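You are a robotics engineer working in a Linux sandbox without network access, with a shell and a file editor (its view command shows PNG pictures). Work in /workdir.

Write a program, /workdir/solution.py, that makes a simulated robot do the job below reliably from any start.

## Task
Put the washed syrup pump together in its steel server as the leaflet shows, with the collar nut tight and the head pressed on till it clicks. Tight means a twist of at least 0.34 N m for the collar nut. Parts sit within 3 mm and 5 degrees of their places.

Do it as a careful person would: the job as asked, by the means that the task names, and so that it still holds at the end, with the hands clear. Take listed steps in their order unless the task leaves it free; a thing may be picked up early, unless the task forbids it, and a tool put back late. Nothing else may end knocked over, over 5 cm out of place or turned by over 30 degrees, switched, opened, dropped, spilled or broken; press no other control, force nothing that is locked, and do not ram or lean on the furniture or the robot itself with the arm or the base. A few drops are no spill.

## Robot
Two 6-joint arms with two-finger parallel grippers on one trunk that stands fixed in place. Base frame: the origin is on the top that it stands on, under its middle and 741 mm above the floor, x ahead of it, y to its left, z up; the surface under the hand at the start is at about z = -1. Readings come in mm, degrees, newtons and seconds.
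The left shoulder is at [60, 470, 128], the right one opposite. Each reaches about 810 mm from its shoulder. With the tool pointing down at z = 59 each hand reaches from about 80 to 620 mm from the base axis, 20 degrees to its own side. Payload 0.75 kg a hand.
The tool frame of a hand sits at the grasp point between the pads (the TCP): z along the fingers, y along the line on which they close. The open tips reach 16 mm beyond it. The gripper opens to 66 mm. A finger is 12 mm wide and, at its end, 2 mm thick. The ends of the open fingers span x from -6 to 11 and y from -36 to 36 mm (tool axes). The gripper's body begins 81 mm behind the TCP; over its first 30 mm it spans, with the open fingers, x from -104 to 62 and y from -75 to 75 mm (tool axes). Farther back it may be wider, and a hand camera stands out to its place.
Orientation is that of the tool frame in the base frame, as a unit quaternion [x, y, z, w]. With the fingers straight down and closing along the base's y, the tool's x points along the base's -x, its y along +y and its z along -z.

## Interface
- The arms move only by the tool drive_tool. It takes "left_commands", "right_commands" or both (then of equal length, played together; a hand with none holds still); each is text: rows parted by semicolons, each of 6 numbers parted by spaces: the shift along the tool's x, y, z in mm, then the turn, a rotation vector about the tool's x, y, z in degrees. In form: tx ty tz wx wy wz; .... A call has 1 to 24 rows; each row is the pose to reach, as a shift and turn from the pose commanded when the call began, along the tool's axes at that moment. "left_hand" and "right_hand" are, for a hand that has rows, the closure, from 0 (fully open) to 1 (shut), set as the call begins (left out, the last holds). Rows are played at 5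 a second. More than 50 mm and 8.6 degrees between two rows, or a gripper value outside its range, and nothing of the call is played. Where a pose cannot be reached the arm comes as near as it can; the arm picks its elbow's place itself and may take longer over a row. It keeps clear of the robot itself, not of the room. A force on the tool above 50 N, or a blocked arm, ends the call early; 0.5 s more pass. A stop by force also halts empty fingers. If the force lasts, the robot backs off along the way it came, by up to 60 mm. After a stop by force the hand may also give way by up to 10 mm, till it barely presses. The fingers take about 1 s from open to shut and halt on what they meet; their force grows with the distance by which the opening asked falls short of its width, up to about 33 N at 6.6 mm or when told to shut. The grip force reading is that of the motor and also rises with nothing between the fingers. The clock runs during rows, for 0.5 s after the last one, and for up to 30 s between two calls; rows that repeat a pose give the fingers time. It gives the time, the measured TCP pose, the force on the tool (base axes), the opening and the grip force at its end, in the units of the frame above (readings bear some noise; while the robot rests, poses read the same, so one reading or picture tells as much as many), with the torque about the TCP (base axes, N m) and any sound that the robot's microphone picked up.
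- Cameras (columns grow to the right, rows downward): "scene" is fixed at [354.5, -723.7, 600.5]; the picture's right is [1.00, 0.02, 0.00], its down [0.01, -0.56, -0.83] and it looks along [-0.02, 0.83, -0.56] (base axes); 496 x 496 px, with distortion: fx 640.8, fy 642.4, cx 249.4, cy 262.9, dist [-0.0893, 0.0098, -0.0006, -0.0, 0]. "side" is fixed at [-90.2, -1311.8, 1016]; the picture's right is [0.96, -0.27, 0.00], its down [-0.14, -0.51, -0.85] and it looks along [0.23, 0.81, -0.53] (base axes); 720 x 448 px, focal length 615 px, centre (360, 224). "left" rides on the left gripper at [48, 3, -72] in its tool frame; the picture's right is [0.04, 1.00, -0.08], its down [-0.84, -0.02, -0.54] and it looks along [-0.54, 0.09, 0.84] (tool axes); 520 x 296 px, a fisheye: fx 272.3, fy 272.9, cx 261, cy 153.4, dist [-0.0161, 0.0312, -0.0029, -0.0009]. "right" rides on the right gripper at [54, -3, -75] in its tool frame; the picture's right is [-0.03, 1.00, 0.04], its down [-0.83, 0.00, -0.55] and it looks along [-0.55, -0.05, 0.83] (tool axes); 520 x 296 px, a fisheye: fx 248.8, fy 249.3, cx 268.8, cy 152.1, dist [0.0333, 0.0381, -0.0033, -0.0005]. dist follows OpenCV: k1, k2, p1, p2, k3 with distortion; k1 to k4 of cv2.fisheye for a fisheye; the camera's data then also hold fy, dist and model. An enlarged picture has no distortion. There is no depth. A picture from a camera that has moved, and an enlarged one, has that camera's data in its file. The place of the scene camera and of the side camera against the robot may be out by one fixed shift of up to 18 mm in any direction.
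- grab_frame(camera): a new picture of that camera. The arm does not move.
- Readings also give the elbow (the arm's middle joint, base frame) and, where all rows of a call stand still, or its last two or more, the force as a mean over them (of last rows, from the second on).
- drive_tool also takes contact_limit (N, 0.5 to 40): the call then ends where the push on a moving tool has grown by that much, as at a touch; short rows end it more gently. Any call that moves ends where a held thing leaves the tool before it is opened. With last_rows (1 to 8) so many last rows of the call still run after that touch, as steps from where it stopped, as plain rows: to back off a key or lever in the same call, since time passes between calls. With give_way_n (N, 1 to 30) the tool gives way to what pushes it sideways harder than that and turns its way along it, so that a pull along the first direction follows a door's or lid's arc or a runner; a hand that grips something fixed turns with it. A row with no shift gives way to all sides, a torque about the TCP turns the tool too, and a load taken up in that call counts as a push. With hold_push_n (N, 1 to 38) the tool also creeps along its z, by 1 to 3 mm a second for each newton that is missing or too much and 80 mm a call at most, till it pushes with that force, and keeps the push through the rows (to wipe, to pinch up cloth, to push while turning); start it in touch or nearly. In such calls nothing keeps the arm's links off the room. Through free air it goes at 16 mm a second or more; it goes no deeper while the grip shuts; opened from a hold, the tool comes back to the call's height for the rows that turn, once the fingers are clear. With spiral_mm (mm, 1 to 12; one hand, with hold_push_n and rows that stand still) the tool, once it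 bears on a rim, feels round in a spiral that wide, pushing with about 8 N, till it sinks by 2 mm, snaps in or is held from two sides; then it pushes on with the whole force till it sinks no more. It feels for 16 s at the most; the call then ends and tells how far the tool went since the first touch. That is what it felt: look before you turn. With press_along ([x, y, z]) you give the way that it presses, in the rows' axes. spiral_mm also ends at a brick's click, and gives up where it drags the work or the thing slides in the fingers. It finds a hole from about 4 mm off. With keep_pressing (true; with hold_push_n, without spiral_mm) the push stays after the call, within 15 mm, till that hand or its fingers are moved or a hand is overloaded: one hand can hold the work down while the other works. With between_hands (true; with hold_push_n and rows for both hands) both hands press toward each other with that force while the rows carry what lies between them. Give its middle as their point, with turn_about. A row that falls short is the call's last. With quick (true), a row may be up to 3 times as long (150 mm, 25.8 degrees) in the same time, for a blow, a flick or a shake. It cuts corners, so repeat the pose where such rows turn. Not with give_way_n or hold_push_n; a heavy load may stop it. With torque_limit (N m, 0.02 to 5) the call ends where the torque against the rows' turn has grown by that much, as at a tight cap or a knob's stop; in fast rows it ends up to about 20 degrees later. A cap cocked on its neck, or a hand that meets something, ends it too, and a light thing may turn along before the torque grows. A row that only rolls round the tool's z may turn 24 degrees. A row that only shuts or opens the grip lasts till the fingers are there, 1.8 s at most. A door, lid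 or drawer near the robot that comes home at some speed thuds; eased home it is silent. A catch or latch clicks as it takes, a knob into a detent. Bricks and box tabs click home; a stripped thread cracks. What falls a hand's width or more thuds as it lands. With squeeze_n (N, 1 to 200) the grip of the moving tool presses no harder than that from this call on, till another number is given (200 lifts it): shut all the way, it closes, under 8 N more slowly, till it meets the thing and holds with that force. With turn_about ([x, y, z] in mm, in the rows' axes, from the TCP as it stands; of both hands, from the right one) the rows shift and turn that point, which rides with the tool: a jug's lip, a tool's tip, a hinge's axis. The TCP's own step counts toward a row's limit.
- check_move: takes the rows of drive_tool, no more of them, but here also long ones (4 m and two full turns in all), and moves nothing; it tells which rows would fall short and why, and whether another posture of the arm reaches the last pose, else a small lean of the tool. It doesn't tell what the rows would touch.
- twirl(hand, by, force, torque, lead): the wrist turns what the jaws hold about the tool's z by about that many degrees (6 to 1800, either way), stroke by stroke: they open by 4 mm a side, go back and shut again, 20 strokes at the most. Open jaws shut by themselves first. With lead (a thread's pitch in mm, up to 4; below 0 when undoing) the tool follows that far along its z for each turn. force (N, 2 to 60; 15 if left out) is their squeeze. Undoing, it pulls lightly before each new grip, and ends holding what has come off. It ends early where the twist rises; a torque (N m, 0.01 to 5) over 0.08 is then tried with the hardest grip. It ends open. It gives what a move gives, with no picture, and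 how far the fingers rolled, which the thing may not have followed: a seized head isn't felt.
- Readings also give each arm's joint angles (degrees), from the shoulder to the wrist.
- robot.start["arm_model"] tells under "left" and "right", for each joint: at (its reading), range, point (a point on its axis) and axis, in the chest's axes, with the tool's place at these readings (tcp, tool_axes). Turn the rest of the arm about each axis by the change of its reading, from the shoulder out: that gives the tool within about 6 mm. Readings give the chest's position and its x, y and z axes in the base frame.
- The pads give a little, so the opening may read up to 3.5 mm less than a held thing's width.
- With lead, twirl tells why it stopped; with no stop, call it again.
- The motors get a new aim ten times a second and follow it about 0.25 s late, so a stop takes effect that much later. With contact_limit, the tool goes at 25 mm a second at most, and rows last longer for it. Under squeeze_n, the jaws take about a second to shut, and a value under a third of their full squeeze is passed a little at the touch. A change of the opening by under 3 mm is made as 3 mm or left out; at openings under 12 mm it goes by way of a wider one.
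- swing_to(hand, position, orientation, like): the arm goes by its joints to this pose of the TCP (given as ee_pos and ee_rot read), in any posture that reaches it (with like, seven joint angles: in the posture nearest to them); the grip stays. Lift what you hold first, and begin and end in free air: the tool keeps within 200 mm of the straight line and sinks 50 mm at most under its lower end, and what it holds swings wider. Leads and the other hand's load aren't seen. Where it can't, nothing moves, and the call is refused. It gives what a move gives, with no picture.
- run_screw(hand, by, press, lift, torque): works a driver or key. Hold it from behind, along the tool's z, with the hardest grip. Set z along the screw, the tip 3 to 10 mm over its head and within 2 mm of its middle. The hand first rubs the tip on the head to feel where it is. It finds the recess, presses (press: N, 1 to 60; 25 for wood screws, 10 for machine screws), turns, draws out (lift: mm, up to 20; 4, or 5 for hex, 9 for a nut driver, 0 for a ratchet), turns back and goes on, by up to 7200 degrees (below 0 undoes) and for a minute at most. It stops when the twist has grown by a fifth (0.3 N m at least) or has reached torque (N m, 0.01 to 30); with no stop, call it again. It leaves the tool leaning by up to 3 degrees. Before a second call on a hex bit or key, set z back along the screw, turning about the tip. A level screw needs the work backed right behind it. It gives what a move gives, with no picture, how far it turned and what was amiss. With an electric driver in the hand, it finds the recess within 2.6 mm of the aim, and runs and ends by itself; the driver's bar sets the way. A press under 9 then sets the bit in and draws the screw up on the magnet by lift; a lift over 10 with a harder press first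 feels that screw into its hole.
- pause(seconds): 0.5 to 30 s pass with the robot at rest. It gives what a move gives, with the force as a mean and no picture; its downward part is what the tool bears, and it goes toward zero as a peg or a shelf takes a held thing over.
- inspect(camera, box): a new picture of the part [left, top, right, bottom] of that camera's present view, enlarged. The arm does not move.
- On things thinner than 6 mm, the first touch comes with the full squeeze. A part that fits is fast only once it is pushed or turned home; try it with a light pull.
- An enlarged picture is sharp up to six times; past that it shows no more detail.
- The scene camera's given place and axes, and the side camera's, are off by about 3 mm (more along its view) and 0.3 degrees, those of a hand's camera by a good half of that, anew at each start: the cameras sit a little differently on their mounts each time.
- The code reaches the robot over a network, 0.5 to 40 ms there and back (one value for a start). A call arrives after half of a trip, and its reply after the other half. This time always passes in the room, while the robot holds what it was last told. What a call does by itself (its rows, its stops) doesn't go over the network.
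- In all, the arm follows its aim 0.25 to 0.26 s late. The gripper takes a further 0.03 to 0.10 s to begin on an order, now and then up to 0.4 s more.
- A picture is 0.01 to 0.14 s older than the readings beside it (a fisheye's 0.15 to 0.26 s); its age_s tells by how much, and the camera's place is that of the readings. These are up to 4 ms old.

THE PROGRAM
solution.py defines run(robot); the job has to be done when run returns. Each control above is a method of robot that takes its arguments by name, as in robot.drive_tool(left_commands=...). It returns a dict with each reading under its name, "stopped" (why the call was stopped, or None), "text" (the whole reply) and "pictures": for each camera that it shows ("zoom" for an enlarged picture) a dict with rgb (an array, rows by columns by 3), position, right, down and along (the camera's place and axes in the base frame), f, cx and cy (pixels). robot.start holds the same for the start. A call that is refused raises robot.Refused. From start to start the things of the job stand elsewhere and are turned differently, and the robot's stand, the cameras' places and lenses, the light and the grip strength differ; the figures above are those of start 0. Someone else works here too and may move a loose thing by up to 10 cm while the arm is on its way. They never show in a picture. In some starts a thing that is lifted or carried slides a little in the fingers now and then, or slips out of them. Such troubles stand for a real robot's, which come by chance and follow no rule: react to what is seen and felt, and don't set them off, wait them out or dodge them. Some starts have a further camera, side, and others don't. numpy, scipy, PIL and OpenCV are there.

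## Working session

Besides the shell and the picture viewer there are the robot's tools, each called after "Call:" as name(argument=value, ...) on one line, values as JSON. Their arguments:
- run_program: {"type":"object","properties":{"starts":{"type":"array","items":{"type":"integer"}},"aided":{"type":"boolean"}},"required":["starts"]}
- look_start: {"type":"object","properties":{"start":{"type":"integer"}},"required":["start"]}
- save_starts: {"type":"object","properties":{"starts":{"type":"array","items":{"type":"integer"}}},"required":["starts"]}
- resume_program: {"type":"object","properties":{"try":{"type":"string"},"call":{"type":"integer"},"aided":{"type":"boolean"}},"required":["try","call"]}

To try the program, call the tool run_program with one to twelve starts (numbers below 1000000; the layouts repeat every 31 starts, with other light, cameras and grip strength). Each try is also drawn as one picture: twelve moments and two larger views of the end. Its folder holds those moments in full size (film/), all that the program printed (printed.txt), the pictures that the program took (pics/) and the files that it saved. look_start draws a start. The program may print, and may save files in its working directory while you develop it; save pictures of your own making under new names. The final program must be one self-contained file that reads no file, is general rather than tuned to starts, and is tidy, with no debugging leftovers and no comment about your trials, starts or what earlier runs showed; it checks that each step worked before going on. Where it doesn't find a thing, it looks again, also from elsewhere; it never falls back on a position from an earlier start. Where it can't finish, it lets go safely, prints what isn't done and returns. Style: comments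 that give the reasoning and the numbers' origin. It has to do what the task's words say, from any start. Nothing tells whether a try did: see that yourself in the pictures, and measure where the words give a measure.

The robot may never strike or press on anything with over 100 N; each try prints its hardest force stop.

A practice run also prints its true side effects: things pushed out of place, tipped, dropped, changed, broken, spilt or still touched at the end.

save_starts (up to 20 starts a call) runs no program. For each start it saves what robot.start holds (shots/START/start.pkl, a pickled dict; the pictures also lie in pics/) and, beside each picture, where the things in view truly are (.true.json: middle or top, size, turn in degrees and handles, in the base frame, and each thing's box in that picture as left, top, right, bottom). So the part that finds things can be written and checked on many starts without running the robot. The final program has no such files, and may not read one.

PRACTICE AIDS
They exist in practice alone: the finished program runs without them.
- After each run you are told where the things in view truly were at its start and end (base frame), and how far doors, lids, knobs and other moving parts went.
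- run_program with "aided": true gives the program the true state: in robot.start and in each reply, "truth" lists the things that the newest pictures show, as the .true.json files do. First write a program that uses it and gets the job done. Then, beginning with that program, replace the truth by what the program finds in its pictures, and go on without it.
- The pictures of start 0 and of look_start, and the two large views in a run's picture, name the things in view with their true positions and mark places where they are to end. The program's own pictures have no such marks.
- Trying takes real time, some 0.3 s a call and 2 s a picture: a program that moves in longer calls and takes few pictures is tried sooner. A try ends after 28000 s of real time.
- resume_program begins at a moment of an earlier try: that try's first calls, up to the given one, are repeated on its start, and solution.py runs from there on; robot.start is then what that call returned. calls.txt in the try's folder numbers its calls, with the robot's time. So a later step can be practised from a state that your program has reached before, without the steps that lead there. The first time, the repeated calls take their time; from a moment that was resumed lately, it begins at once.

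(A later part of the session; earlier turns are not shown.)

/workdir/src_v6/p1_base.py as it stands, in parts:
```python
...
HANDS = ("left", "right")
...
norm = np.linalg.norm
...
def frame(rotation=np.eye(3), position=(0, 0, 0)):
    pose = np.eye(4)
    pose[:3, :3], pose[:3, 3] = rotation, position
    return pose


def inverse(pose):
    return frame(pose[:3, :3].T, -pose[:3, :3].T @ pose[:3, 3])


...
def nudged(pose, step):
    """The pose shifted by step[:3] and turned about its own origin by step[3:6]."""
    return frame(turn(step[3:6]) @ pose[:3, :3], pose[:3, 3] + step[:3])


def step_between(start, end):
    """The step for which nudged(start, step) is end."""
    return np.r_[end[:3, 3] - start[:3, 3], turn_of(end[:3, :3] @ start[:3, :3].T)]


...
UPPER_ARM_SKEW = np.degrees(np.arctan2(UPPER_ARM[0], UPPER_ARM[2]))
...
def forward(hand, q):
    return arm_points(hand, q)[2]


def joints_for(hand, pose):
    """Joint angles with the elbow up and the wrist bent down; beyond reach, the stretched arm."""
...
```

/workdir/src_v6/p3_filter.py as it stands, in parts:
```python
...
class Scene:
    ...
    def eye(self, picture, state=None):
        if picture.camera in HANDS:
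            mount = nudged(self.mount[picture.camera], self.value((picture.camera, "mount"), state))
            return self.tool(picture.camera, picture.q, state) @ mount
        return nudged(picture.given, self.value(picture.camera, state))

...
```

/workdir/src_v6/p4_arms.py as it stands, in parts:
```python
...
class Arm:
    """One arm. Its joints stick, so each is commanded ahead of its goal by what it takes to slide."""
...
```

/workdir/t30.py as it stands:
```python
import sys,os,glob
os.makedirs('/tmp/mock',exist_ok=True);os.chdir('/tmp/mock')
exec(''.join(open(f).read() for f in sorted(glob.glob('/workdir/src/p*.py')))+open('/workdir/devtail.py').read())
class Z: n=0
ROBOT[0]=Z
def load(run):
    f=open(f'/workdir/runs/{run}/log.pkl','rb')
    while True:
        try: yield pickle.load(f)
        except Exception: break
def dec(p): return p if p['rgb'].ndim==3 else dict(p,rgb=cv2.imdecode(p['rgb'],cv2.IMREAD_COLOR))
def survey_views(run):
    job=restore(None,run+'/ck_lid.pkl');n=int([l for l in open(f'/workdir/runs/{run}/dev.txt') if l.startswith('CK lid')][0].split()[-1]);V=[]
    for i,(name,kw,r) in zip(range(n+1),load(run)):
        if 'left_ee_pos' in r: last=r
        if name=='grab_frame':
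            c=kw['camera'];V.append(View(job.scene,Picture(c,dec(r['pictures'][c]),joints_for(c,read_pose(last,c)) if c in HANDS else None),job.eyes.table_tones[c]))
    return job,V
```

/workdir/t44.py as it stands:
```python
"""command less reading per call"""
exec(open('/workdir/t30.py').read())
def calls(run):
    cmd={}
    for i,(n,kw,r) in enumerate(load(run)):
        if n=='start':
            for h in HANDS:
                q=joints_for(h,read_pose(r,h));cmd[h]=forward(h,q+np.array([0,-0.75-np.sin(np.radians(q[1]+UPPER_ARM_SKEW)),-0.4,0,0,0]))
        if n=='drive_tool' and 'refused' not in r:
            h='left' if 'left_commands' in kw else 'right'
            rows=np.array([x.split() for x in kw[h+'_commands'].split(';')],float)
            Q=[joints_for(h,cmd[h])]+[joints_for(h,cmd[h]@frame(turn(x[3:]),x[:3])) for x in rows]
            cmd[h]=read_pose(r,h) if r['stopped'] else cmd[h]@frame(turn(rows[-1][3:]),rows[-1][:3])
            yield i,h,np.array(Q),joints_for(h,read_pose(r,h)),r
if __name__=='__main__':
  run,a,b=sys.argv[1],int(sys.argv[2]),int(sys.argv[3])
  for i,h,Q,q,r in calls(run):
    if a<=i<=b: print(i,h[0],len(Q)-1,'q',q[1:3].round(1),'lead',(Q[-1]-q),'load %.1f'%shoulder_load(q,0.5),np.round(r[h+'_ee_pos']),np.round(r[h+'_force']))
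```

```bash
cd /workdir && cat src/p1_base.py | sed -n 1,320p
```

```text
"""Assemble the syrup pump in its server, in the leaflet's order.

The arms read their pose some millimetres and degrees wrong, while the parts fit with under a
millimetre of play. So one Kalman filter holds the parts' places together with the errors of
arms and cameras, and every picture corrects it by laying the parts' known outlines on the
picture's edges. Moves are planned against that map and servoed joint by joint.

Units are mm, degrees and newtons. A pose is a 4 x 4 matrix in the base frame.
"""
import contextlib
import itertools

import cv2
import numpy as np
from scipy.ndimage import distance_transform_edt, map_coordinates
from scipy.spatial import ConvexHull
from scipy.spatial.transform import Rotation

HANDS = ("left", "right")
UP = np.array([0.0, 0.0, 1.0])
norm = np.linalg.norm


class Trouble(Exception):
    """A step did not work out. The caller looks again and retries."""


class GiveUp(Exception):
    """The job cannot be finished."""


class Bump(Trouble):
    """A hand met something where the map has free air."""


class NoWay(Trouble):
    """The map shows no clear way for a hand."""


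class Lost(Trouble):
    """A part does not show where the map has it."""

    def __init__(self, name):
        super().__init__(f"the {name} is not where it was")
        self.name = name


# ---------------------------------------------------------------------------------------------
# Geometry
# ---------------------------------------------------------------------------------------------

def rot_y(angle):
    c, s = np.cos(np.radians(angle)), np.sin(np.radians(angle))
    return np.array([[c, 0, s], [0, 1, 0], [-s, 0, c]])


def rot_z(angle):
    c, s = np.cos(np.radians(angle)), np.sin(np.radians(angle))
    return np.array([[c, -s, 0], [s, c, 0], [0, 0, 1]])


def turn(vector):
    """Rotation matrix of a rotation vector."""
    return cv2.Rodrigues(np.radians(np.asarray(vector, float)))[0]


def turn_of(matrix):
    """Rotation vector of a rotation matrix."""
    return np.degrees(Rotation.from_matrix(matrix[:3, :3]).as_rotvec())


def frame(rotation=np.eye(3), position=(0, 0, 0)):
    pose = np.eye(4)
    pose[:3, :3], pose[:3, 3] = rotation, position
    return pose


def inverse(pose):
    return frame(pose[:3, :3].T, -pose[:3, :3].T @ pose[:3, 3])


def apply(pose, points):
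    return np.asarray(points, float) @ pose[:3, :3].T + pose[:3, 3]


def shifted(pose, shift):
    return frame(pose[:3, :3], pose[:3, 3] + shift)


def nudged(pose, step):
    """The pose shifted by step[:3] and turned about its own origin by step[3:6]."""
    return frame(turn(step[3:6]) @ pose[:3, :3], pose[:3, 3] + step[:3])


def step_between(start, end):
    """The step for which nudged(start, step) is end."""
    return np.r_[end[:3, 3] - start[:3, 3], turn_of(end[:3, :3] @ start[:3, :3].T)]


def unit(vectors):
    return vectors / (norm(vectors, axis=-1, keepdims=True) + 1e-12)


def heading(vector):
    return np.degrees(np.arctan2(vector[1], vector[0]))


def wrap(angle, period=360):
    return (angle + period / 2) % period - period / 2


def tilt_of(pose):
    return np.degrees(np.arccos(np.clip(pose[2, 2], -1, 1)))


def circle(radius, z=0.0, count=24):
    angle = np.arange(count) * 2 * np.pi / count
    return np.c_[radius * np.cos(angle), radius * np.sin(angle), np.full(count, z)]


def table_grid(low, high, spacing, z):
    """Points of a level grid, indexed by x and then y."""
    axes = (np.arange(a, b, spacing) for a, b in zip(low, high))
    return np.stack(np.meshgrid(*axes, z, indexing="ij"), -1)[:, :, 0]


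def pointing_down(yaw, lean=0.0):
    """Tool axes with a level closing line. The camera looks toward the heading yaw, and the
    fingers swing that way by lean."""
    return rot_z(yaw) @ rot_y(180 - lean)


def yaw_of(axes):
    return heading(axes[:, 1]) - 90


def holder(held, stand=np.eye(4)):
    """The tool's pose, at yaw 0 in the frame stand, at which a part that it holds so stands on that frame."""
    up = held[:3, 2]
    ahead = unit(np.cross((0, 1, 0), up))
    return stand @ frame([ahead, np.cross(up, ahead), up]) @ frame(position=-held[:3, 3])


def lean_and_twist(held):
    """The tool's lean when a part that it holds so is upright, and the part's yaw less the tool's."""
    pose = holder(held)
    return heading((-pose[2, 2], pose[0, 2])), heading(pose @ held[:, 0])


# ---------------------------------------------------------------------------------------------
# Arm kinematics (lengths and ranges as in robot.start["arm_model"])
# ---------------------------------------------------------------------------------------------

SHOULDER = {"left": np.array([60.0, 470.0, 128.0]), "right": np.array([60.0, -470.0, 128.0])}
UPPER_ARM, FOREARM, WRIST_TO_TCP = np.array([60.0, 0.0, 300.0]), 300.0, 199.8
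UPPER_ARM_SKEW = np.degrees(np.arctan2(UPPER_ARM[0], UPPER_ARM[2]))
# The ranges, less room for the friction lead. The elbow also keeps off its stretched pose
# (11 degrees) and the wrist off its straight one, where small shifts need large turns.
JOINT_LOW = np.array([-170, -98, 24, -120, 15, -170])
JOINT_HIGH = np.array([170, 65, 165, 120, 121, 170])


def arm_points(hand, q):
    """Elbow, wrist and tool pose at the joint angles q, counted as for the right arm."""
    axes = rot_z(q[0]) @ rot_y(q[1])
    elbow = SHOULDER[hand] + axes @ UPPER_ARM
    axes = axes @ rot_y(q[2])
    wrist = elbow + FOREARM * axes[:, 2]
    axes = axes @ rot_z(q[3]) @ rot_y(q[4]) @ rot_z(q[5])
    return elbow, wrist, frame(axes, wrist + WRIST_TO_TCP * axes[:, 2])


def forward(hand, q):
    return arm_points(hand, q)[2]


def joints_for(hand, pose):
    """Joint angles with the elbow up and the wrist bent down; beyond reach, the stretched arm."""
    wrist = pose[:3, 3] - WRIST_TO_TCP * pose[:3, 2] - SHOULDER[hand]
    upper = norm(UPPER_ARM)
    cosine = np.clip((wrist @ wrist - upper ** 2 - FOREARM ** 2) / (2 * upper * FOREARM), -1, 1)
    bend = np.arccos(cosine)
    slope = np.arctan2(norm(wrist[:2]), wrist[2]) - np.arctan2(FOREARM * np.sin(bend),
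                                                               upper + FOREARM * cosine)
    waist = heading(wrist)
    shoulder, elbow = np.degrees(slope) - UPPER_ARM_SKEW, np.degrees(bend) + UPPER_ARM_SKEW
    rest = (rot_z(waist) @ rot_y(shoulder + elbow)).T @ pose[:3, :3]
    return np.array([waist, shoulder, elbow, heading(rest[:, 2]), tilt_of(rest),
                     heading((-rest[2, 0], rest[2, 1]))])


def in_range(q):
    """Whether these joints, counted from the waist on, are within their ranges."""
    return bool(np.all((q > JOINT_LOW[:len(q)]) & (q < JOINT_HIGH[:len(q)])))


def shoulder_load(q, weight):
    """Gravity's torque on the shoulder (N m) with this weight in the hand, for links of 2.2 kg in all.

    The shoulder lifts briskly up to about 9, and only at a creep by 10.9.
    """
    levers = np.sin(np.radians([q[1] + UPPER_ARM_SKEW, q[1] + q[2], q[1] + q[2] + q[4]]))
    return levers @ ((6.1, 3.44, 0.77) + weight * np.array([norm(UPPER_ARM), FOREARM, WRIST_TO_TCP]) / 1000)


def weight_of(name):
    return 3.0 if name == "lid" else 0.5 if name else 0.0


def read_pose(reply, hand):
    return frame(Rotation.from_quat(reply[hand + "_ee_rot"]).as_matrix(), reply[hand + "_ee_pos"])


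# ---------------------------------------------------------------------------------------------
# Pictures
# ---------------------------------------------------------------------------------------------

class Picture:
    """One picture with its lens, and its edges sorted by direction.

    A hand's picture keeps the joint readings q that it was taken at; without, it rides with the hand.
    """

    DIRECTIONS = 8

    def __init__(self, camera, data, q=None):
        self.camera, self.data, self.q, self.rgb = camera, data, q, np.asarray(data["rgb"])
        axes = np.array([data["right"], data["down"], data["along"]]).T
        self.given = frame(Rotation.from_matrix(axes).as_matrix(), data["position"])
        self.size = np.array(self.rgb.shape[1::-1])
        # Lifting the dark tones gives the black nut's edges as much weight as the white parts'.
        self.smooth = cv2.GaussianBlur(255 * (self.rgb.astype(np.float32) / 255) ** 0.75, (0, 0), 0.8)
        self._edges = self._distances = None

    def project(self, points):
        """Pixels of points in the camera's frame; those behind it land far outside."""
        x, y, z = np.moveaxis(points, -1, 0)
        data = self.data
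        if data.get("model") == "fisheye":
            radius = np.hypot(x, y) + 1e-9
            angle = np.arctan2(radius, z)
            gain = angle * np.polyval([*data["dist"][::-1], 1], np.minimum(angle, 1.4) ** 2) / radius
            a, b = x * gain, y * gain
        else:
            a, b = x / np.maximum(z, 1), y / np.maximum(z, 1)
            if data.get("dist") is not None:
                k1, k2, p1, p2, k3 = data["dist"]
                r2 = np.minimum(a * a + b * b, 1)
                gain = 1 + r2 * (k1 + r2 * (k2 + r2 * k3))
                a, b = (a * gain + 2 * p1 * a * b + p2 * (r2 + 2 * a * a),
                        b * gain + p1 * (r2 + 2 * b * b) + 2 * p2 * a * b)
        pixels = np.stack([data["f"] * a + data["cx"], data.get("fy", data["f"]) * b + data["cy"]], -1)
        return np.where(z[..., None] > 1, pixels - 0.5, -1e4)   # cx, cy count from the first pixel's corner

    def holds(self, pixels, border=3):
        return np.all((pixels >= border) & (pixels <= self.size - 1 - border), axis=-1)

    def lookup(self, layer, pixels):
        """Values of a picture-sized array at the nearest pixels."""
        at = np.clip(np.rint(pixels), 0, self.size - 1).astype(np.int32)
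        return layer[at[..., 1], at[..., 0]]

    def normals(self, points, tangents):
        along = self.project(points + 0.05 * tangents) - self.project(points)
        return unit(along[:, ::-1] * (1, -1))

    @property
    def edges(self):
        """Canny edges of the strongest colour channel: mask, direction, least slope that counts."""
        if self._edges is None:
            dx, dy = (cv2.Sobel(self.smooth, cv2.CV_32F, *order) for order in ((1, 0), (0, 1)))
            channel = np.argmax(dx * dx + dy * dy, axis=2)[..., None]
            dx, dy = (np.take_along_axis(d, channel, 2)[..., 0] for d in (dx, dy))
            # Most of a picture is plain, so a low percentile of the slope measures its grain.
            least = max(14.0, 2.6 * np.percentile(np.hypot(dx, dy), 25))
            mask = cv2.Canny(dx.astype(np.int16), dy.astype(np.int16), least, 2 * least, L2gradient=True)
            self._edges = mask > 0, np.degrees(np.arctan2(dy, dx)), least / 8   # Sobel's gain is 8
        return self._edges

    def edge_distance(self, pixels, normals):
        """Distance from each pixel to the nearest edge that runs about the same way."""
        sector = 180 / self.DIRECTIONS
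        if self._distances is None:
            mask, direction, _ = self.edges
            self._distances = np.stack([
                cv2.distanceTransform(np.uint8(~(mask & (abs(wrap(direction - k * sector, 180)) < sector))),
                                      cv2.DIST_L2, 3) for k in range(self.DIRECTIONS)], -1).clip(0, self.size[0])
        layer = np.rint(heading(normals.T) / sector).astype(int) % self.DIRECTIONS
        at = np.clip(np.rint(pixels), 0, self.size - 1).astype(np.int32)
        return self._distances[at[..., 1], at[..., 0], layer]

    def nearest_edge(self, pixels, normals, reach):
        """Offset along each normal to the likeliest edge within reach, and whether there is one."""
        offsets = np.arange(-reach - 1.5, reach + 1.51, 0.5)
        line = (pixels[:, None] + offsets[:, None] * normals[:, None]).astype(np.float32)
        side = (normals[:, None, ::-1] * (1, -1)).astype(np.float32)

        def colours(at):
            return cv2.remap(self.smooth, at, None, cv2.INTER_LINEAR, borderMode=cv2.BORDER_REPLICATE)

        before, on, after = colours(line - side), colours(line), colours(line + side)
        mean = (before + on + after) / 3
        slope = abs(mean[:, 4:] - mean[:, :-4]).max(axis=2) / 2
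        askew = abs(after - before)[:, 2:-2].max(axis=2) / 2
        offsets, middle = offsets[3:-3], slope[:, 1:-1]
        peak = ((middle > slope[:, :-2]) & (middle >= slope[:, 2:]) & (middle > self.edges[2])
                & (askew[:, 1:-1] < 0.6 * middle))
        merit = peak * middle ** 0.4 * np.exp(-(offsets / reach) ** 2)
        row, best = np.arange(len(pixels)), merit.argmax(axis=1)
        a, b, c = (slope[row, best + k] for k in range(3))
        fraction = np.clip(0.5 * (a - c) / np.minimum(a - 2 * b + c, -1e-6), -1, 1)
        return offsets[best] + 0.5 * fraction, merit[row, best] > 0
```

```bash
cd /workdir && cat > t46.py <<'E'
__name__='x';exec(open('/workdir/t44.py').read())
run=sys.argv[1];hand=sys.argv[2];a,b=int(sys.argv[3]),int(sys.argv[4])
last=None
for i,h,Q,q,r in calls(run):
    if h[0]!=hand or not a<=i<=b: continue
    nom=forward(h,q+np.array([0,-0.75-np.sin(np.radians(q[1]+UPPER_ARM_SKEW)),-0.4,0,0,0]))
    o=step_between(nom,forward(h,Q[-1]))
    F=np.array(r[h+'_force'])
    if r['stopped'] or last is None or i-last>=int(sys.argv[5]):
        last=i
        print(i,len(Q)-1,o.round(0).astype(int).tolist(),F.round(0).astype(int).tolist(),np.round(r[h+'_ee_pos']).astype(int).tolist(),(r['stopped'] or '')[:60])
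E
python3 t46.py 041_start94 l 380 800 7
```

```text
401 5 [2, 1, 0, 0, 0, 0] [-2, -2, -3] [287, 571, 297] 
409 4 [-2, -1, -10, 0, 0, 0] [1, 0, 1] [350, -72, 110] 
417 4 [-1, -2, -6, 1, 0, 0] [-5, 8, -4] [353, -81, 196] 
424 4 [-1, -2, -7, 0, 1, 0] [1, 0, 2] [353, 67, 224] 
431 4 [-2, 2, 12, -1, -1, 0] [2, -4, 0] [355, 66, 220] 
439 2 [-2, -1, -11, 1, 1, 0] [1, 0, 5] [354, 65, 207] 
446 2 [-1, 0, -11, 1, 1, 0] [2, -2, 5] [354, 66, 179] 
453 2 [-3, 3, -21, 3, 2, 0] [0, -2, 16] [354, 65, 171] 
460 2 [-2, 1, -30, 3, 2, 0] [-3, 4, 16] [353, 66, 171] 
467 6 [0, 2, 15, -2, -1, 0] [0, -1, -3] [354, 64, 203] 
476 6 [-3, -1, -7, 1, 1, 0] [1, 1, 2] [431, 177, 58] 
483 4 [-3, 0, -7, 1, 1, 0] [3, -1, 2] [433, 173, 13] 
493 7 [-4, 0, 9, -1, 0, 0] [5, -7, 2] [354, 65, 216] 
500 4 [-3, 1, 10, -1, -1, 0] [4, -4, 0] [354, 65, 181] 
507 2 [-1, -1, -6, 0, 1, 0] [1, -2, 2] [354, 66, 153] 
514 2 [-1, 1, -9, 1, 1, 0] [0, -1, 1] [355, 66, 131] 
521 4 [0, -1, -4, 0, 0, 0] [-5, 5, -3] [357, 70, 127] 
528 10 [-3, 1, 9, 0, -1, -1] [4, -4, -1] [350, 64, 126] 
535 4 [-4, 0, 10, -1, -1, 0] [5, -6, 2] [355, 70, 125] 
542 8 [-2, 1, 10, -1, 0, 0] [3, -4, 2] [350, 66, 124] 
549 4 [-2, 1, 10, -1, 0, 0] [3, -5, 1] [356, 70, 125] 
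556 8 [-3, 0, 9, -1, 0, 0] [3, -5, 0] [349, 66, 124] 
563 4 [-1, 2, 10, -1, -1, 0] [4, -6, 1] [355, 70, 123] 
570 10 [-5, 0, 10, -1, 0, 0] [6, -8, 0] [354, 65, 122] 
577 3 [-1, 1, 10, -1, 0, 0] [2, -4, 0] [355, 72, 122] 
584 5 [-2, 0, 10, -1, -1, 0] [2, -3, 0] [355, 70, 122] 
591 2 [-1, -1, 3, 0, 0, 0] [-1, 1, 0] [350, 66, 122] 
598 4 [-1, 0, 10, -1, -1, 0] [1, -2, 0] [355, 70, 121] 
602 10 [-1, -4, -7, 1, 0, -5] [1, -3, 2] [356, 68, 120] stopped in row 9 (left hand): the torque grew by the amount 
609 2 [-1, 0, -22, 2, 1, -1] [0, 2, 4] [356, 65, 121] 
616 3 [-3, 2, -29, 3, 2, -2] [1, -1, 13] [358, 64, 119] 
623 2 [-1, 1, -13, 1, 1, -1] [-2, 4, 0] [358, 62, 114] 
630 4 [-1, 2, -4, 1, 0, 0] [4, -6, 1] [356, 70, 120] 
637 10 [1, -2, -21, 3, 0, -26] [3, -3, 6] [356, 70, 120] stopped in row 4 (left hand): the torque grew by the amount 
644 4 [-1, 0, -17, 2, 1, -2] [-3, 6, -3] [356, 66, 120] 
651 2 [-1, 1, -22, 2, 1, -2] [-2, 2, 4] [357, 65, 122] 
658 2 [-1, 1, -13, 2, 1, -2] [1, -1, 4] [357, 65, 122] 
666 5 [2, -4, -18, 2, 1, -2] [-4, 8, -3] [353, 65, 218] 
732 5 [19, -2, 0, 1, 1, -2] [-2, -2, -2] [280, 576, 295] 
739 4 [-3, -2, -6, 1, 0, -2] [9, -7, 0] [472, 58, 22] 
746 6 [-1, -3, -4, 1, 0, -1] [-2, 2, -3] [464, 58, 54] 
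754 5 [1, 0, -4, 0, 0, -2] [4, -6, 2] [358, 65, 214] 
761 5 [1, 0, -4, 1, 0, -2] [2, -2, -1] [355, 70, 199] 
768 5 [2, -5, -19, 2, 1, -2] [-7, 7, -4] [386, 83, 209] 
775 4 [-6, 6, -25, 2, 1, -2] [-3, 9, 1] [237, -159, 47] 
782 4 [-7, 10, -30, 3, 1, -1] [0, -3, 1] [240, -162, 24] 
789 4 [-7, 3, -25, 2, 1, -2] [-1, 6, -1] [241, -171, 143] 
796 4 [3, -2, -17, 2, 1, -2] [-1, 0, 1] [355, 70, 210] 
```

```bash
cd /workdir && cat t30.py; cat > t47.py <<'E'
__name__='x';exec(open('/workdir/t44.py').read())
import glob,os
for d in sorted(glob.glob('runs/04[12]*'))+sorted(glob.glob('runs/037*')):
    run=os.path.basename(d)
    print(run,[(i,h[0],r['stopped'].split(':')[1][:22]) for i,h,Q,q,r in calls(run) if r['stopped']])
for i,h,Q,q,r in calls('041_start94'):
    if r['stopped']: print(r['text'][:900]);break
for i,h,Q,q,r in calls('042_start105'):
    if r['stopped']: print(r['text'][:900]);break
E
python3 t47.py | cut -c1-700
```

```text
import sys,os,glob
os.makedirs('/tmp/mock',exist_ok=True);os.chdir('/tmp/mock')
exec(''.join(open(f).read() for f in sorted(glob.glob('/workdir/src/p*.py')))+open('/workdir/devtail.py').read())
class Z: n=0
ROBOT[0]=Z
def load(run):
    f=open(f'/workdir/runs/{run}/log.pkl','rb')
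    while True:
        try: yield pickle.load(f)
        except Exception: break
def dec(p): return p if p['rgb'].ndim==3 else dict(p,rgb=cv2.imdecode(p['rgb'],cv2.IMREAD_COLOR))
def survey_views(run):
    job=restore(None,run+'/ck_lid.pkl');n=int([l for l in open(f'/workdir/runs/{run}/dev.txt') if l.startswith('CK lid')][0].split()[-1]);V=[]
    for i,(name,kw,r) in zip(range(n+1),load(run)):
        if 'left_ee_pos' in r: last=r
        if name=='grab_frame':
            c=kw['camera'];V.append(View(job.scene,Picture(c,dec(r['pictures'][c]),joints_for(c,read_pose(last,c)) if c in HANDS else None),job.eyes.table_tones[c]))
    return job,V
t: 847.7
left_ee_pos: [356.1, 68.2, 120.1]
left_ee_rot: [-0.078, 0.997, -0.008, 0.012]
left_force: [0.8, -2.6, 2.0]
left_moment: [-0.01, 0.06, -0.07]
left_opening: 51.0
left_grasp_force: 33.2
left_joint angles: [53.9, 28.9, 0.0, 69.2, -0.7, 80.5, 62.9]
left_elbow: [176.1, 311.0, 361.9]
right_ee_pos: [278.2, -574.6, 295.3]
right_ee_rot: [0.199, 0.975, -0.031, 0.092]
right_force: [-0.4, 1.0, -1.0]
right_moment: [-0.06, -0.09, -0.04]
right_opening: 65.9
right_grasp_force: 0.1
right_joint angles: [-24.7, -28.0, 0.0, 104.4, -1.1, 92.4, -1.7]
right_elbow: [-20.1, -432.9, 421.1]
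left joints allow a turn about the tool's z of: [230.0, -110.0]
chest position: [0.0, -0.0, 128.1]
chest axes: [[1.0, 0.0, 0.0], [0.0, 1.0, 0.0], [0.0, 0.0, 1.0]]
stopped in row 9 (left hand): the torque grew by the amount asked; the commanded pose is now the measured one
t: 908.1
left_ee_pos: [286.4, 570.7, 303.1]
left_ee_rot: [-0.225, 0.97, 0.002, 0.095]
left_force: [0.1, -0.3, 0.8]
left_moment: [-0.03, 0.04, -0.03]
left_opening: 66.1
left_grasp_force: 0.1
left_joint angles: [-25.7, -26.3, 0.0, 101.6, 2.2, 94.0, 0.8]
left_elbow: [-12.0, 435.0, 423.1]
right_ee_pos: [388.9, -165.1, 132.3]
right_ee_rot: [-0.643, 0.765, 0.02, -0.027]
right_force: [2.7, 1.9, 4.0]
right_moment: [0.03, 0.36, -0.29]
right_opening: 53.6
right_grasp_force: 33.1
right_joint angles: [41.8, 21.2, 0.0, 79.3, 2.3, 82.5, -38.7]
right_elbow: [182.0, -360.8, 385.9]
right joints allow a turn about the tool's z of: [210.0, -130.0]
chest position: [0.1, 0.0, 128.0]
chest axes: [[1.0, 0.0, 0.0], [0.0, 1.0, 0.0], [0.0, 0.0, 1.0]]
stopped in row 7 (right hand): the torque grew by the amount asked; the commanded pose is now the measured one
```

```bash
cd /workdir && cat > t47.py <<'E'
"""fit the rigid offset X of the believed command between stops"""
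__name__='x';exec(open('/workdir/t44.py').read())
import glob,os
from scipy.optimize import least_squares
def nomlead(q,way):
    load=np.sin(np.radians(q[1]+UPPER_ARM_SKEW))
    return np.array([0,-0.75-load,-0.4,0,0,0])+way*(Arm.BAND+np.array([0,0.4*load,0,0,0,0]))
for run in sys.argv[1:]:
    seg={h:[[None,[]]] for h in HANDS}
    for i,h,Q,q,r in calls(run):
        if r['stopped']: seg[h].append([(i,q,Q),[]]);continue
        d=np.diff(Q,axis=0);way=np.zeros(6)
        for x in d: way=np.where(abs(x)>0.02,np.sign(x),way)
        felt=max(norm(r[h+'_force'])/15,norm(r[h+'_moment'])/0.35)
        if felt<1 and len(Q)>4 and abs(d[-3:]).max()<1e-3 and abs(d).max()>0.5: seg[h][-1][1].append((forward(h,Q[-1]),q,way))
    for h in HANDS:
        D=seg[h][0][1]
        def res(x,D,at,b=None):
            X=nudged(frame(position=at),x[:6])@frame(position=-at);b=x[6:] if b is None else b
            return np.concatenate([((joints_for(h,X@C)-q-nomlead(q,w)-b[:6]-w*b[6:])*abs(w)) for C,q,w in D])
        at=np.array([330,0,200.])
        s=least_squares(lambda x:np.r_[res(x,D,at),x[:6]*0.02],np.zeros(18),loss='soft_l1',f_scale=0.3)
        print(run[-3:],h[0],'start X',s.x[:6].round(1),'bias',s.x[6:12].round(1),s.x[12:].round(1),'rms',np.sqrt((res(s.x,D,at).reshape(-1,6)**2).mean(0)).round(2))
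        for (i,q,Q),E in seg[h][1:]:
            if len(E)<3: continue
            at=forward(h,q)[:3,3]
            t=least_squares(lambda x:res(x,E,at,s.x[6:]),np.zeros(6),loss='soft_l1',f_scale=0.3)
            u=least_squares(lambda x:res(np.zeros(6),E,at,s.x[6:]+np.r_[x,np.zeros(6)]),np.zeros(6),loss='soft_l1',f_scale=0.3)
            print('    stop',i,len(E),'X',t.x.round(1),'in joints',(joints_for(h,nudged(forward(h,q),t.x))-q).round(1),'rms rigid %.2f joint %.2f'%(np.sqrt((t.fun**2).mean()),np.sqrt((u.fun**2).mean())))
E
python3 t47.py 041_start94 041_start102 042_start101 042_start105 041_start67 041_start104| cut -c1-250
```

```text
t94 l start X [ 0.  -0.1 -1.3  0.3  0.3  0.1] bias [-0.  -0.1 -0.2 -0.1  0.3 -0.1] [ 0.1  0.1  0.2 -0.  -0.  -0. ] rms [0.07 0.16 0.29 0.12 0.27 0.16]
    stop 602 9 X [-0.  -0.6 13.4 -1.1 -0.7  0.6] in joints [-0.  -1.2 -0.5 -0.1  0.5 -0.6] rms rigid 0.09 joint 0.09
    stop 637 50 X [-0.6 -0.9 12.8 -1.4 -0.7  1.7] in joints [-0.1 -1.5 -0.  -0.2 -0.1 -1.7] rms rigid 0.28 joint 1.20
t94 r start X [-0.2 -0.3 -1.3 -0.5 -0.2  0. ] bias [ 0.1 -0.1 -0.3 -0.2  0.3 -0.1] [ 0.   0.2  0.1  0.1  0.1 -0. ] rms [0.16 0.29 0.48 0.33 0.31 0.24]
102 l start X [-0.   0.1 -4.2  0.4  0.1 -0.1] bias [-0.  -0.1  0.2 -0.1 -0.2  0.1] [ 0.   0.1  0.1  0.1  0.1 -0. ] rms [0.1  0.1  0.14 0.15 0.14 0.19]
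102 r start X [-0.3 -0.6 -1.8 -0.1  0.4 -0. ] bias [-0.  -0.2  0.2 -0.   0.  -0.1] [ 0.1  0.2  0.1 -0.  -0.  -0. ] rms [0.07 0.18 0.21 0.14 0.24 0.2 ]
    stop 650 60 X [ 1.5  0.4 11.5  1.  -1.1  1.2] in joints [-0.1 -1.2 -0.3  0.  -0.  -1.3] rms rigid 0.22 joint 0.41
101 l start X [ 0.5 -0.9 -1.1  0.3 -0.1 -0.2] bias [-0.  -0.1 -0.3  0.   0.1  0.1] [ 0.   0.2  0.1 -0.  -0.1 -0.1] rms [0.13 0.35 0.73 0.2  0.44 0.23]
101 r start X [-0.  -0.1 -2.9 -0.3  0.   0.2] bias [ 0.1  0.  -0.  -0.1 -0.  -0.2] [ 0.1  0.   0.1 -0.   0.   0. ] rms [0.08 0.23 0.8  0.16 0.5  0.23]
    stop 895 51 X [-0.5  0.  15.1  0.9 -0.9  1.6] in joints [ 0.  -1.  -0.9  0.1  0.9 -1.5] rms rigid 0.37 joint 1.13
105 l start X [ 0.3 -0.5 -5.   0.4  0.2 -0. ] bias [-0.1 -0.   0.3 -0.1 -0.3 -0. ] [ 0.  -0.1  0.1 -0.  -0.  -0.1] rms [0.05 0.13 0.17 0.05 0.18 0.08]
105 r start X [-4.4 -8.3 -4.5 -0.3  0.1 -0.3] bias [-0.4  0.3 -0.2 -0.2  0.  -0.1] [ 0.1  0.   0.2 -0.   0.  -0. ] rms [0.19 1.06 1.92 0.16 0.93 0.28]
    stop 638 64 X [ 2.8 -1.3  8.5  0.7 -1.1  1.1] in joints [-0.2 -0.9 -0.3 -0.3 -0.  -1.3] rms rigid 0.24 joint 0.54
t67 l start X [ 0.2 -0.3 -0.  -0.   0.2  0. ] bias [ 0.1 -2.4 -0.1 -0.1  0.1  0.1] [ 0.2 -2.3  0.1  0.1  0.1 -0.1] rms [0.05 0.04 0.02 0.   0.04 0.12]
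t67 r start X [-0.3 -0.5 -1.3  0.1  0.3 -0. ] bias [-0.1 -0.1  0.1 -0.  -0.   0.1] [ 0.   0.1  0.1 -0.   0.1 -0. ] rms [0.17 0.15 0.17 0.13 0.18 0.26]
    stop 443 9 X [ 1.5  0.8  2.6  0.2 -0.7  0.3] in joints [ 0.1 -0.3 -0.3 -0.1 -0.1 -0.1] rms rigid 0.18 joint 0.18
    stop 501 64 X [ 0.8  0.3  2.7  0.2 -0.4  1.2] in joints [ 0.  -0.4 -0.2 -0.   0.1 -1.2] rms rigid 0.20 joint 0.36
104 l start X [ 0.2 -0.4 -4.7  0.5 -0.  -0.1] bias [-0.  -0.2  0.1  0.1 -0.2  0. ] [0.1 0.2 0.2 0.1 0.1 0. ] rms [0.13 0.19 0.39 0.25 0.3  0.31]
104 r start X [-0.1 -0.2 -3.3 -0.4  0.1  0. ] bias [ 0.1 -0.1 -0.1 -0.2  0.   0.1] [ 0.1  0.2  0.2  0.  -0.  -0. ] rms [0.11 0.24 0.42 0.11 0.31 0.21]
    stop 732 17 X [ 0.1  0.9 12.4  0.9 -1.   0.5] in joints [ 0.1 -1.1 -0.4 -0.2  0.2 -0.4] rms rigid 0.14 joint 0.14
    stop 804 64 X [ 0.5  1.6 11.6  0.8 -1.   0.6] in joints [ 0.2 -0.9 -0.7 -0.2  0.4 -0.4] rms rigid 0.30 joint 0.37
```

```bash
cd /workdir && cat > t48.py <<'E'
__name__='x';exec(open('/workdir/t44.py').read())
import collections,re
K=collections.Counter()
for run in sys.argv[1:]:
    prev={};first={}
    for i,h,Q,q,r in calls(run):
        if r['stopped'] and h not in first:
            first[h]=1
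            print(run[-3:],i,'lead before',*[step_between(forward(h,a),forward(h,b)).round(1) for a,b in prev[h][-3:]],r['stopped'][:60])
        prev.setdefault(h,[]).append((q,Q[-1]))
        for l in r['text'].split('\n'):
            if not re.match(r'(t:|left_|right_|chest|left joints allow|right joints allow)',l): K[re.sub(r'[-\d.]+','N',l)[:260]]+=1
for k,v in K.most_common(): print(v,k)
E
python3 t48.py 041_start94 041_start102 042_start101 042_start105 041_start67 041_start104 041_start101 041_start99 042_start65 042_start72 037_start66| cut -c1-300; python3 t46.py 042_start105 r 30 230 6
```

```text
t94 602 lead before [ 0.5 -1.6 24.8 -2.6 -1.9  0.2] [ 0.5 -1.4 26.6 -2.8 -2.   0.2] [ 0.1 -0.9 26.9 -2.7 -2.   0.2] stopped in row 9 (left hand): the torque grew by the amount 
102 650 lead before [ 1.2 -0.4 22.   1.6 -2.2  0. ] [ 1.4 -0.7 20.7  1.5 -2.3 -0.2] [ 1.4 -0.1 22.8  1.6 -2.1  0.2] stopped in row 8 (right hand): the torque grew by the amount
101 895 lead before [ 0.1  1.5 14.1  1.2 -1.1  0.5] [-0.2  1.3 13.2  1.  -0.9  0.3] [-0.2  0.5 13.4  1.1 -0.8  0.1] stopped in row 8 (right hand): the torque grew by the amount
105 638 lead before [ 8.5  6.5 18.9  1.5 -1.8  0.3] [ 8.5  6.5 18.9  1.4 -1.6  0.1] [ 9.9  9.4  5.7  0.3 -0.7 -0.4] stopped in row 7 (right hand): the torque grew by the amount
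t67 443 lead before [ 5.1  3.1  1.6  0.2 -0.8 -0.6] [ 4.8  2.8  1.5  0.4 -0.5 -0.5] [ 4.6  2.3  1.8  0.3 -0.6 -0.2] stopped in row 9 (right hand): the torque grew by the amount
104 732 lead before [-0.2  1.7 26.1  2.3 -2.3 -0.2] [-0.2  1.6 26.1  2.3 -2.3 -0.2] [ 2.3  1.3 10.4  1.  -0.9 -0.7] stopped in row 3 (right hand): the torque grew by the amount
101 143 lead before [ 1.2  2.5  9.1  0.6 -0.8  0.1] [ 1.5  2.9  8.5  0.8 -1.   0.2] [ 1.4  2.8  8.5  0.8 -1.   0.2] stopped in row 6 (right hand): the held thing left the tool;
t99 170 lead before [-0.1  0.5  6.4  0.5 -0.8  0.3] [-0.   0.9  6.9  0.7 -0.7  0.2] [ 1.6  1.5 39.3  2.8 -2.9  0.1] stopped in row 5 (right hand): the held thing left the tool;
t65 686 lead before [ 0.1 -1.  31.2  2.5 -2.1 -0.1] [-0.1 -0.8 31.2  2.5 -2.1 -0.1] [-0.7  0.5  8.7  0.5 -0.6 -0.2] stopped in row 3 (right hand): the torque grew by the amount
t66 72 lead before [ 2.1  0.6  2.4 -0.1 -0.5 -0.1] [ 1.2  0.2  2.4 -0.2 -0.3 -0.1] [ 5.9 -4.3 14.5 -1.5 -2.1  0.1] stopped in row 5 (left hand): the held thing left the tool; 
18 heard: thud
11 stopped in row N (right hand): the torque grew by the amount asked; the commanded pose is now the measured one
10 heard: snap
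3 stopped in row N (left hand): the torque grew by the amount asked; the commanded pose is now the measured one
2 right hand out of reach, approached as far as the arm can: row N (row N: the arm is stretched; short by N mm and N degrees)
2 stopped in row N (right hand): the held thing left the tool; the commanded pose is now the measured one
1 stopped in row N (left hand): the held thing left the tool; the commanded pose is now the measured one
36 5 [-2, 1, 6, 0, -1, 0] [1, -1, -2] [280, -570, 297] 
42 4 [2, 1, -1, 0, 0, 0] [-3, -3, -4] [336, -402, 335] 
48 4 [2, 3, -3, -1, 0, 0] [-3, -5, -4] [333, -164, 340] 
54 12 [3, 2, -3, 0, 0, 0] [-3, -4, 0] [404, -1, 127] 
61 5 [0, 1, -5, 0, 0, 0] [-4, -5, 1] [427, 30, 34] 
67 5 [1, 2, 26, 2, -2, 0] [-1, -1, -6] [430, 33, 96] 
73 11 [3, 1, 1, 0, 0, 0] [-4, -3, -3] [390, -171, 147] 
79 4 [0, 1, -2, 0, 0, 0] [-1, 0, 0] [392, -171, 125] 
86 4 [0, -1, 10, 1, -1, 0] [4, 4, -1] [391, -171, 127] 
92 2 [-2, -2, -8, -1, 1, 1] [-4, -5, 8] [392, -171, 116] 
98 2 [-4, -2, -15, -2, 1, 1] [-3, -3, 14] [392, -171, 116] 
104 5 [0, 0, 5, 0, -1, 0] [2, 3, 0] [393, -171, 116] 
110 6 [2, 0, -5, -1, 1, 0] [-8, -6, -4] [510, -116, 176] 
116 4 [1, -2, -11, -1, 1, 0] [2, 2, 2] [522, -106, 126] 
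122 5 [0, -1, -9, -1, 1, 0] [2, 1, 6] [527, -104, 103] 
128 2 [7, 7, 13, 1, -1, 0] [8, 7, 4] [511, -120, 220] 
138 5 [5, 5, 12, 1, -1, 0] [4, 2, 0] [477, -146, 277] 
145 4 [9, 5, -10, -1, 1, 0] [1, 1, 2] [502, -123, 119] 
151 4 [9, 6, -6, -1, 1, 0] [-3, -4, -1] [509, -120, 102] 
158 5 [9, 7, 7, 0, 0, 1] [-4, -4, -5] [494, -130, 220] 
164 7 [12, 9, 0, 0, 0, 0] [-4, -4, -3] [393, -164, 245] 
170 4 [6, 4, 8, 0, -1, 0] [4, 4, 2] [389, -166, 228] 
177 5 [8, 5, 9, 1, -1, 0] [4, 4, 2] [389, -167, 219] 
183 2 [8, 6, 5, 0, 0, 0] [4, 4, 1] [390, -167, 212] 
189 2 [9, 6, -3, -1, 0, 0] [0, 0, 0] [390, -167, 193] 
195 2 [9, 7, -7, -1, 1, 0] [1, 0, 1] [390, -168, 171] 
201 2 [8, 7, -6, -1, 0, 0] [1, 2, 1] [390, -168, 147] 
207 2 [7, 5, -11, -1, 1, 0] [-1, -1, 14] [391, -167, 136] 
215 5 [9, 7, 13, 1, -1, 0] [1, -1, -3] [391, -166, 182] 
222 4 [9, 5, -11, -1, 0, 0] [1, 2, 1] [248, 66, 34] 
228 4 [10, 7, -10, -1, 0, 0] [-4, -10, 4] [250, 67, 18] 
```

```bash
cd /workdir && cat > t49.py <<'E'
"""prediction error of the lead: offset learnt in joints or as a rigid shift of the command"""
__name__='x';exec(open('/workdir/t44.py').read())
def nomlead(q,way,band):
    load=np.sin(np.radians(q[1]+UPPER_ARM_SKEW))
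    return np.array([0,-0.75-load,-0.4,0,0,0])+way*(band+Arm.BAND+np.array([0,0.4*load,0,0,0,0]))
import pickle
if not os.path.exists('/tmp/calls.pkl'):
    pickle.dump({run:[(i,h,Q,q,{k:r[k] for k in('stopped',h+'_force',h+'_moment')}) for i,h,Q,q,r in calls(run)] for run in sys.argv[1:]},open('/tmp/calls.pkl','wb'))
R=pickle.load(open('/tmp/calls.pkl','rb'))
for rigid in (0,0.3,1):
  E=[]
  for run,C in R.items():
    X={h:np.eye(4) for h in HANDS};B={h:np.zeros((2,6)) for h in HANDS};W={h:np.zeros(6) for h in HANDS};st={h:0 for h in HANDS}
    for i,h,Q,q,r in C:
        if r['stopped']:
            st[h]=1
            if rigid: X[h]=forward(h,q+nomlead(q,0,0)+B[h][0])@inverse(forward(h,q))
            else: B[h][0]=-nomlead(q,0,0)
            continue
        d=np.diff(Q,axis=0);way=np.zeros(6)
        for x in d: way=np.where(abs(x)>0.02,np.sign(x),way)
        felt=max(norm(r[h+'_force'])/15,norm(r[h+'_moment'])/0.35)
        if felt<1 and len(Q)>4 and abs(d[-1:]).max()<1e-3 and way.any():
            Cb=forward(h,Q[-1]);qc=joints_for(h,X[h]@Cb)
            miss=abs(way)*(qc-nomlead(q,way,B[h][1])-B[h][0]-q)
            E.append((st[h],norm(step_between(forward(h,Q[0]),Cb)[:3]),norm(step_between(forward(h,q),forward(h,q+miss))[:3])))
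            miss=np.clip(miss,-1.5,1.5);widen=0.15*miss*way*(way*W[h]<0);m=0.55*miss-widen*way
            B[h]+=[(1-rigid)*m,widen];X[h]=forward(h,qc-rigid*m)@inverse(Cb)
        W[h]=np.where(way,way,W[h])
  E=np.array(E)
  for s in (0,1):
    print('rigid',rigid,'after stop',s,*[f"| {a}-{b}mm n{k.sum()} {np.percentile(E[k,2],[50,90,99]).round(1)}" for a,b in((0,8),(8,60),(60,2000)) for k in [(E[:,0]==s)&(E[:,1]>=a)&(E[:,1]<b)]])
E
python3 t49.py $(ls runs | grep -E '^04[12]')
```

```text
rigid 0 after stop 0 | 0-8mm n1984 [1.  2.7 9.9] | 8-60mm n1318 [ 1.7  4.8 14.9] | 60-2000mm n696 [ 2.4  5.9 17.9]
rigid 0 after stop 1 | 0-8mm n630 [ 1.1  3.1 10.5] | 8-60mm n433 [ 2.   5.7 12.6] | 60-2000mm n217 [ 3.5  8.9 15.5]
rigid 0.3 after stop 0 | 0-8mm n1984 [0.9 2.6 8.9] | 8-60mm n1318 [ 1.7  4.4 11.6] | 60-2000mm n696 [ 2.3  5.  12.3]
rigid 0.3 after stop 1 | 0-8mm n630 [1.1 3.1 9.1] | 8-60mm n433 [ 1.9  5.2 21.5] | 60-2000mm n217 [ 3.2  8.  15.5]
rigid 1 after stop 0 | 0-8mm n1984 [1.  2.5 8.3] | 8-60mm n1318 [ 1.5  3.9 10.9] | 60-2000mm n696 [2.1 4.  9.6]
rigid 1 after stop 1 | 0-8mm n630 [1.1 2.8 6.2] | 8-60mm n433 [ 1.6  4.3 10.3] | 60-2000mm n217 [2.2 4.3 7.1]
```

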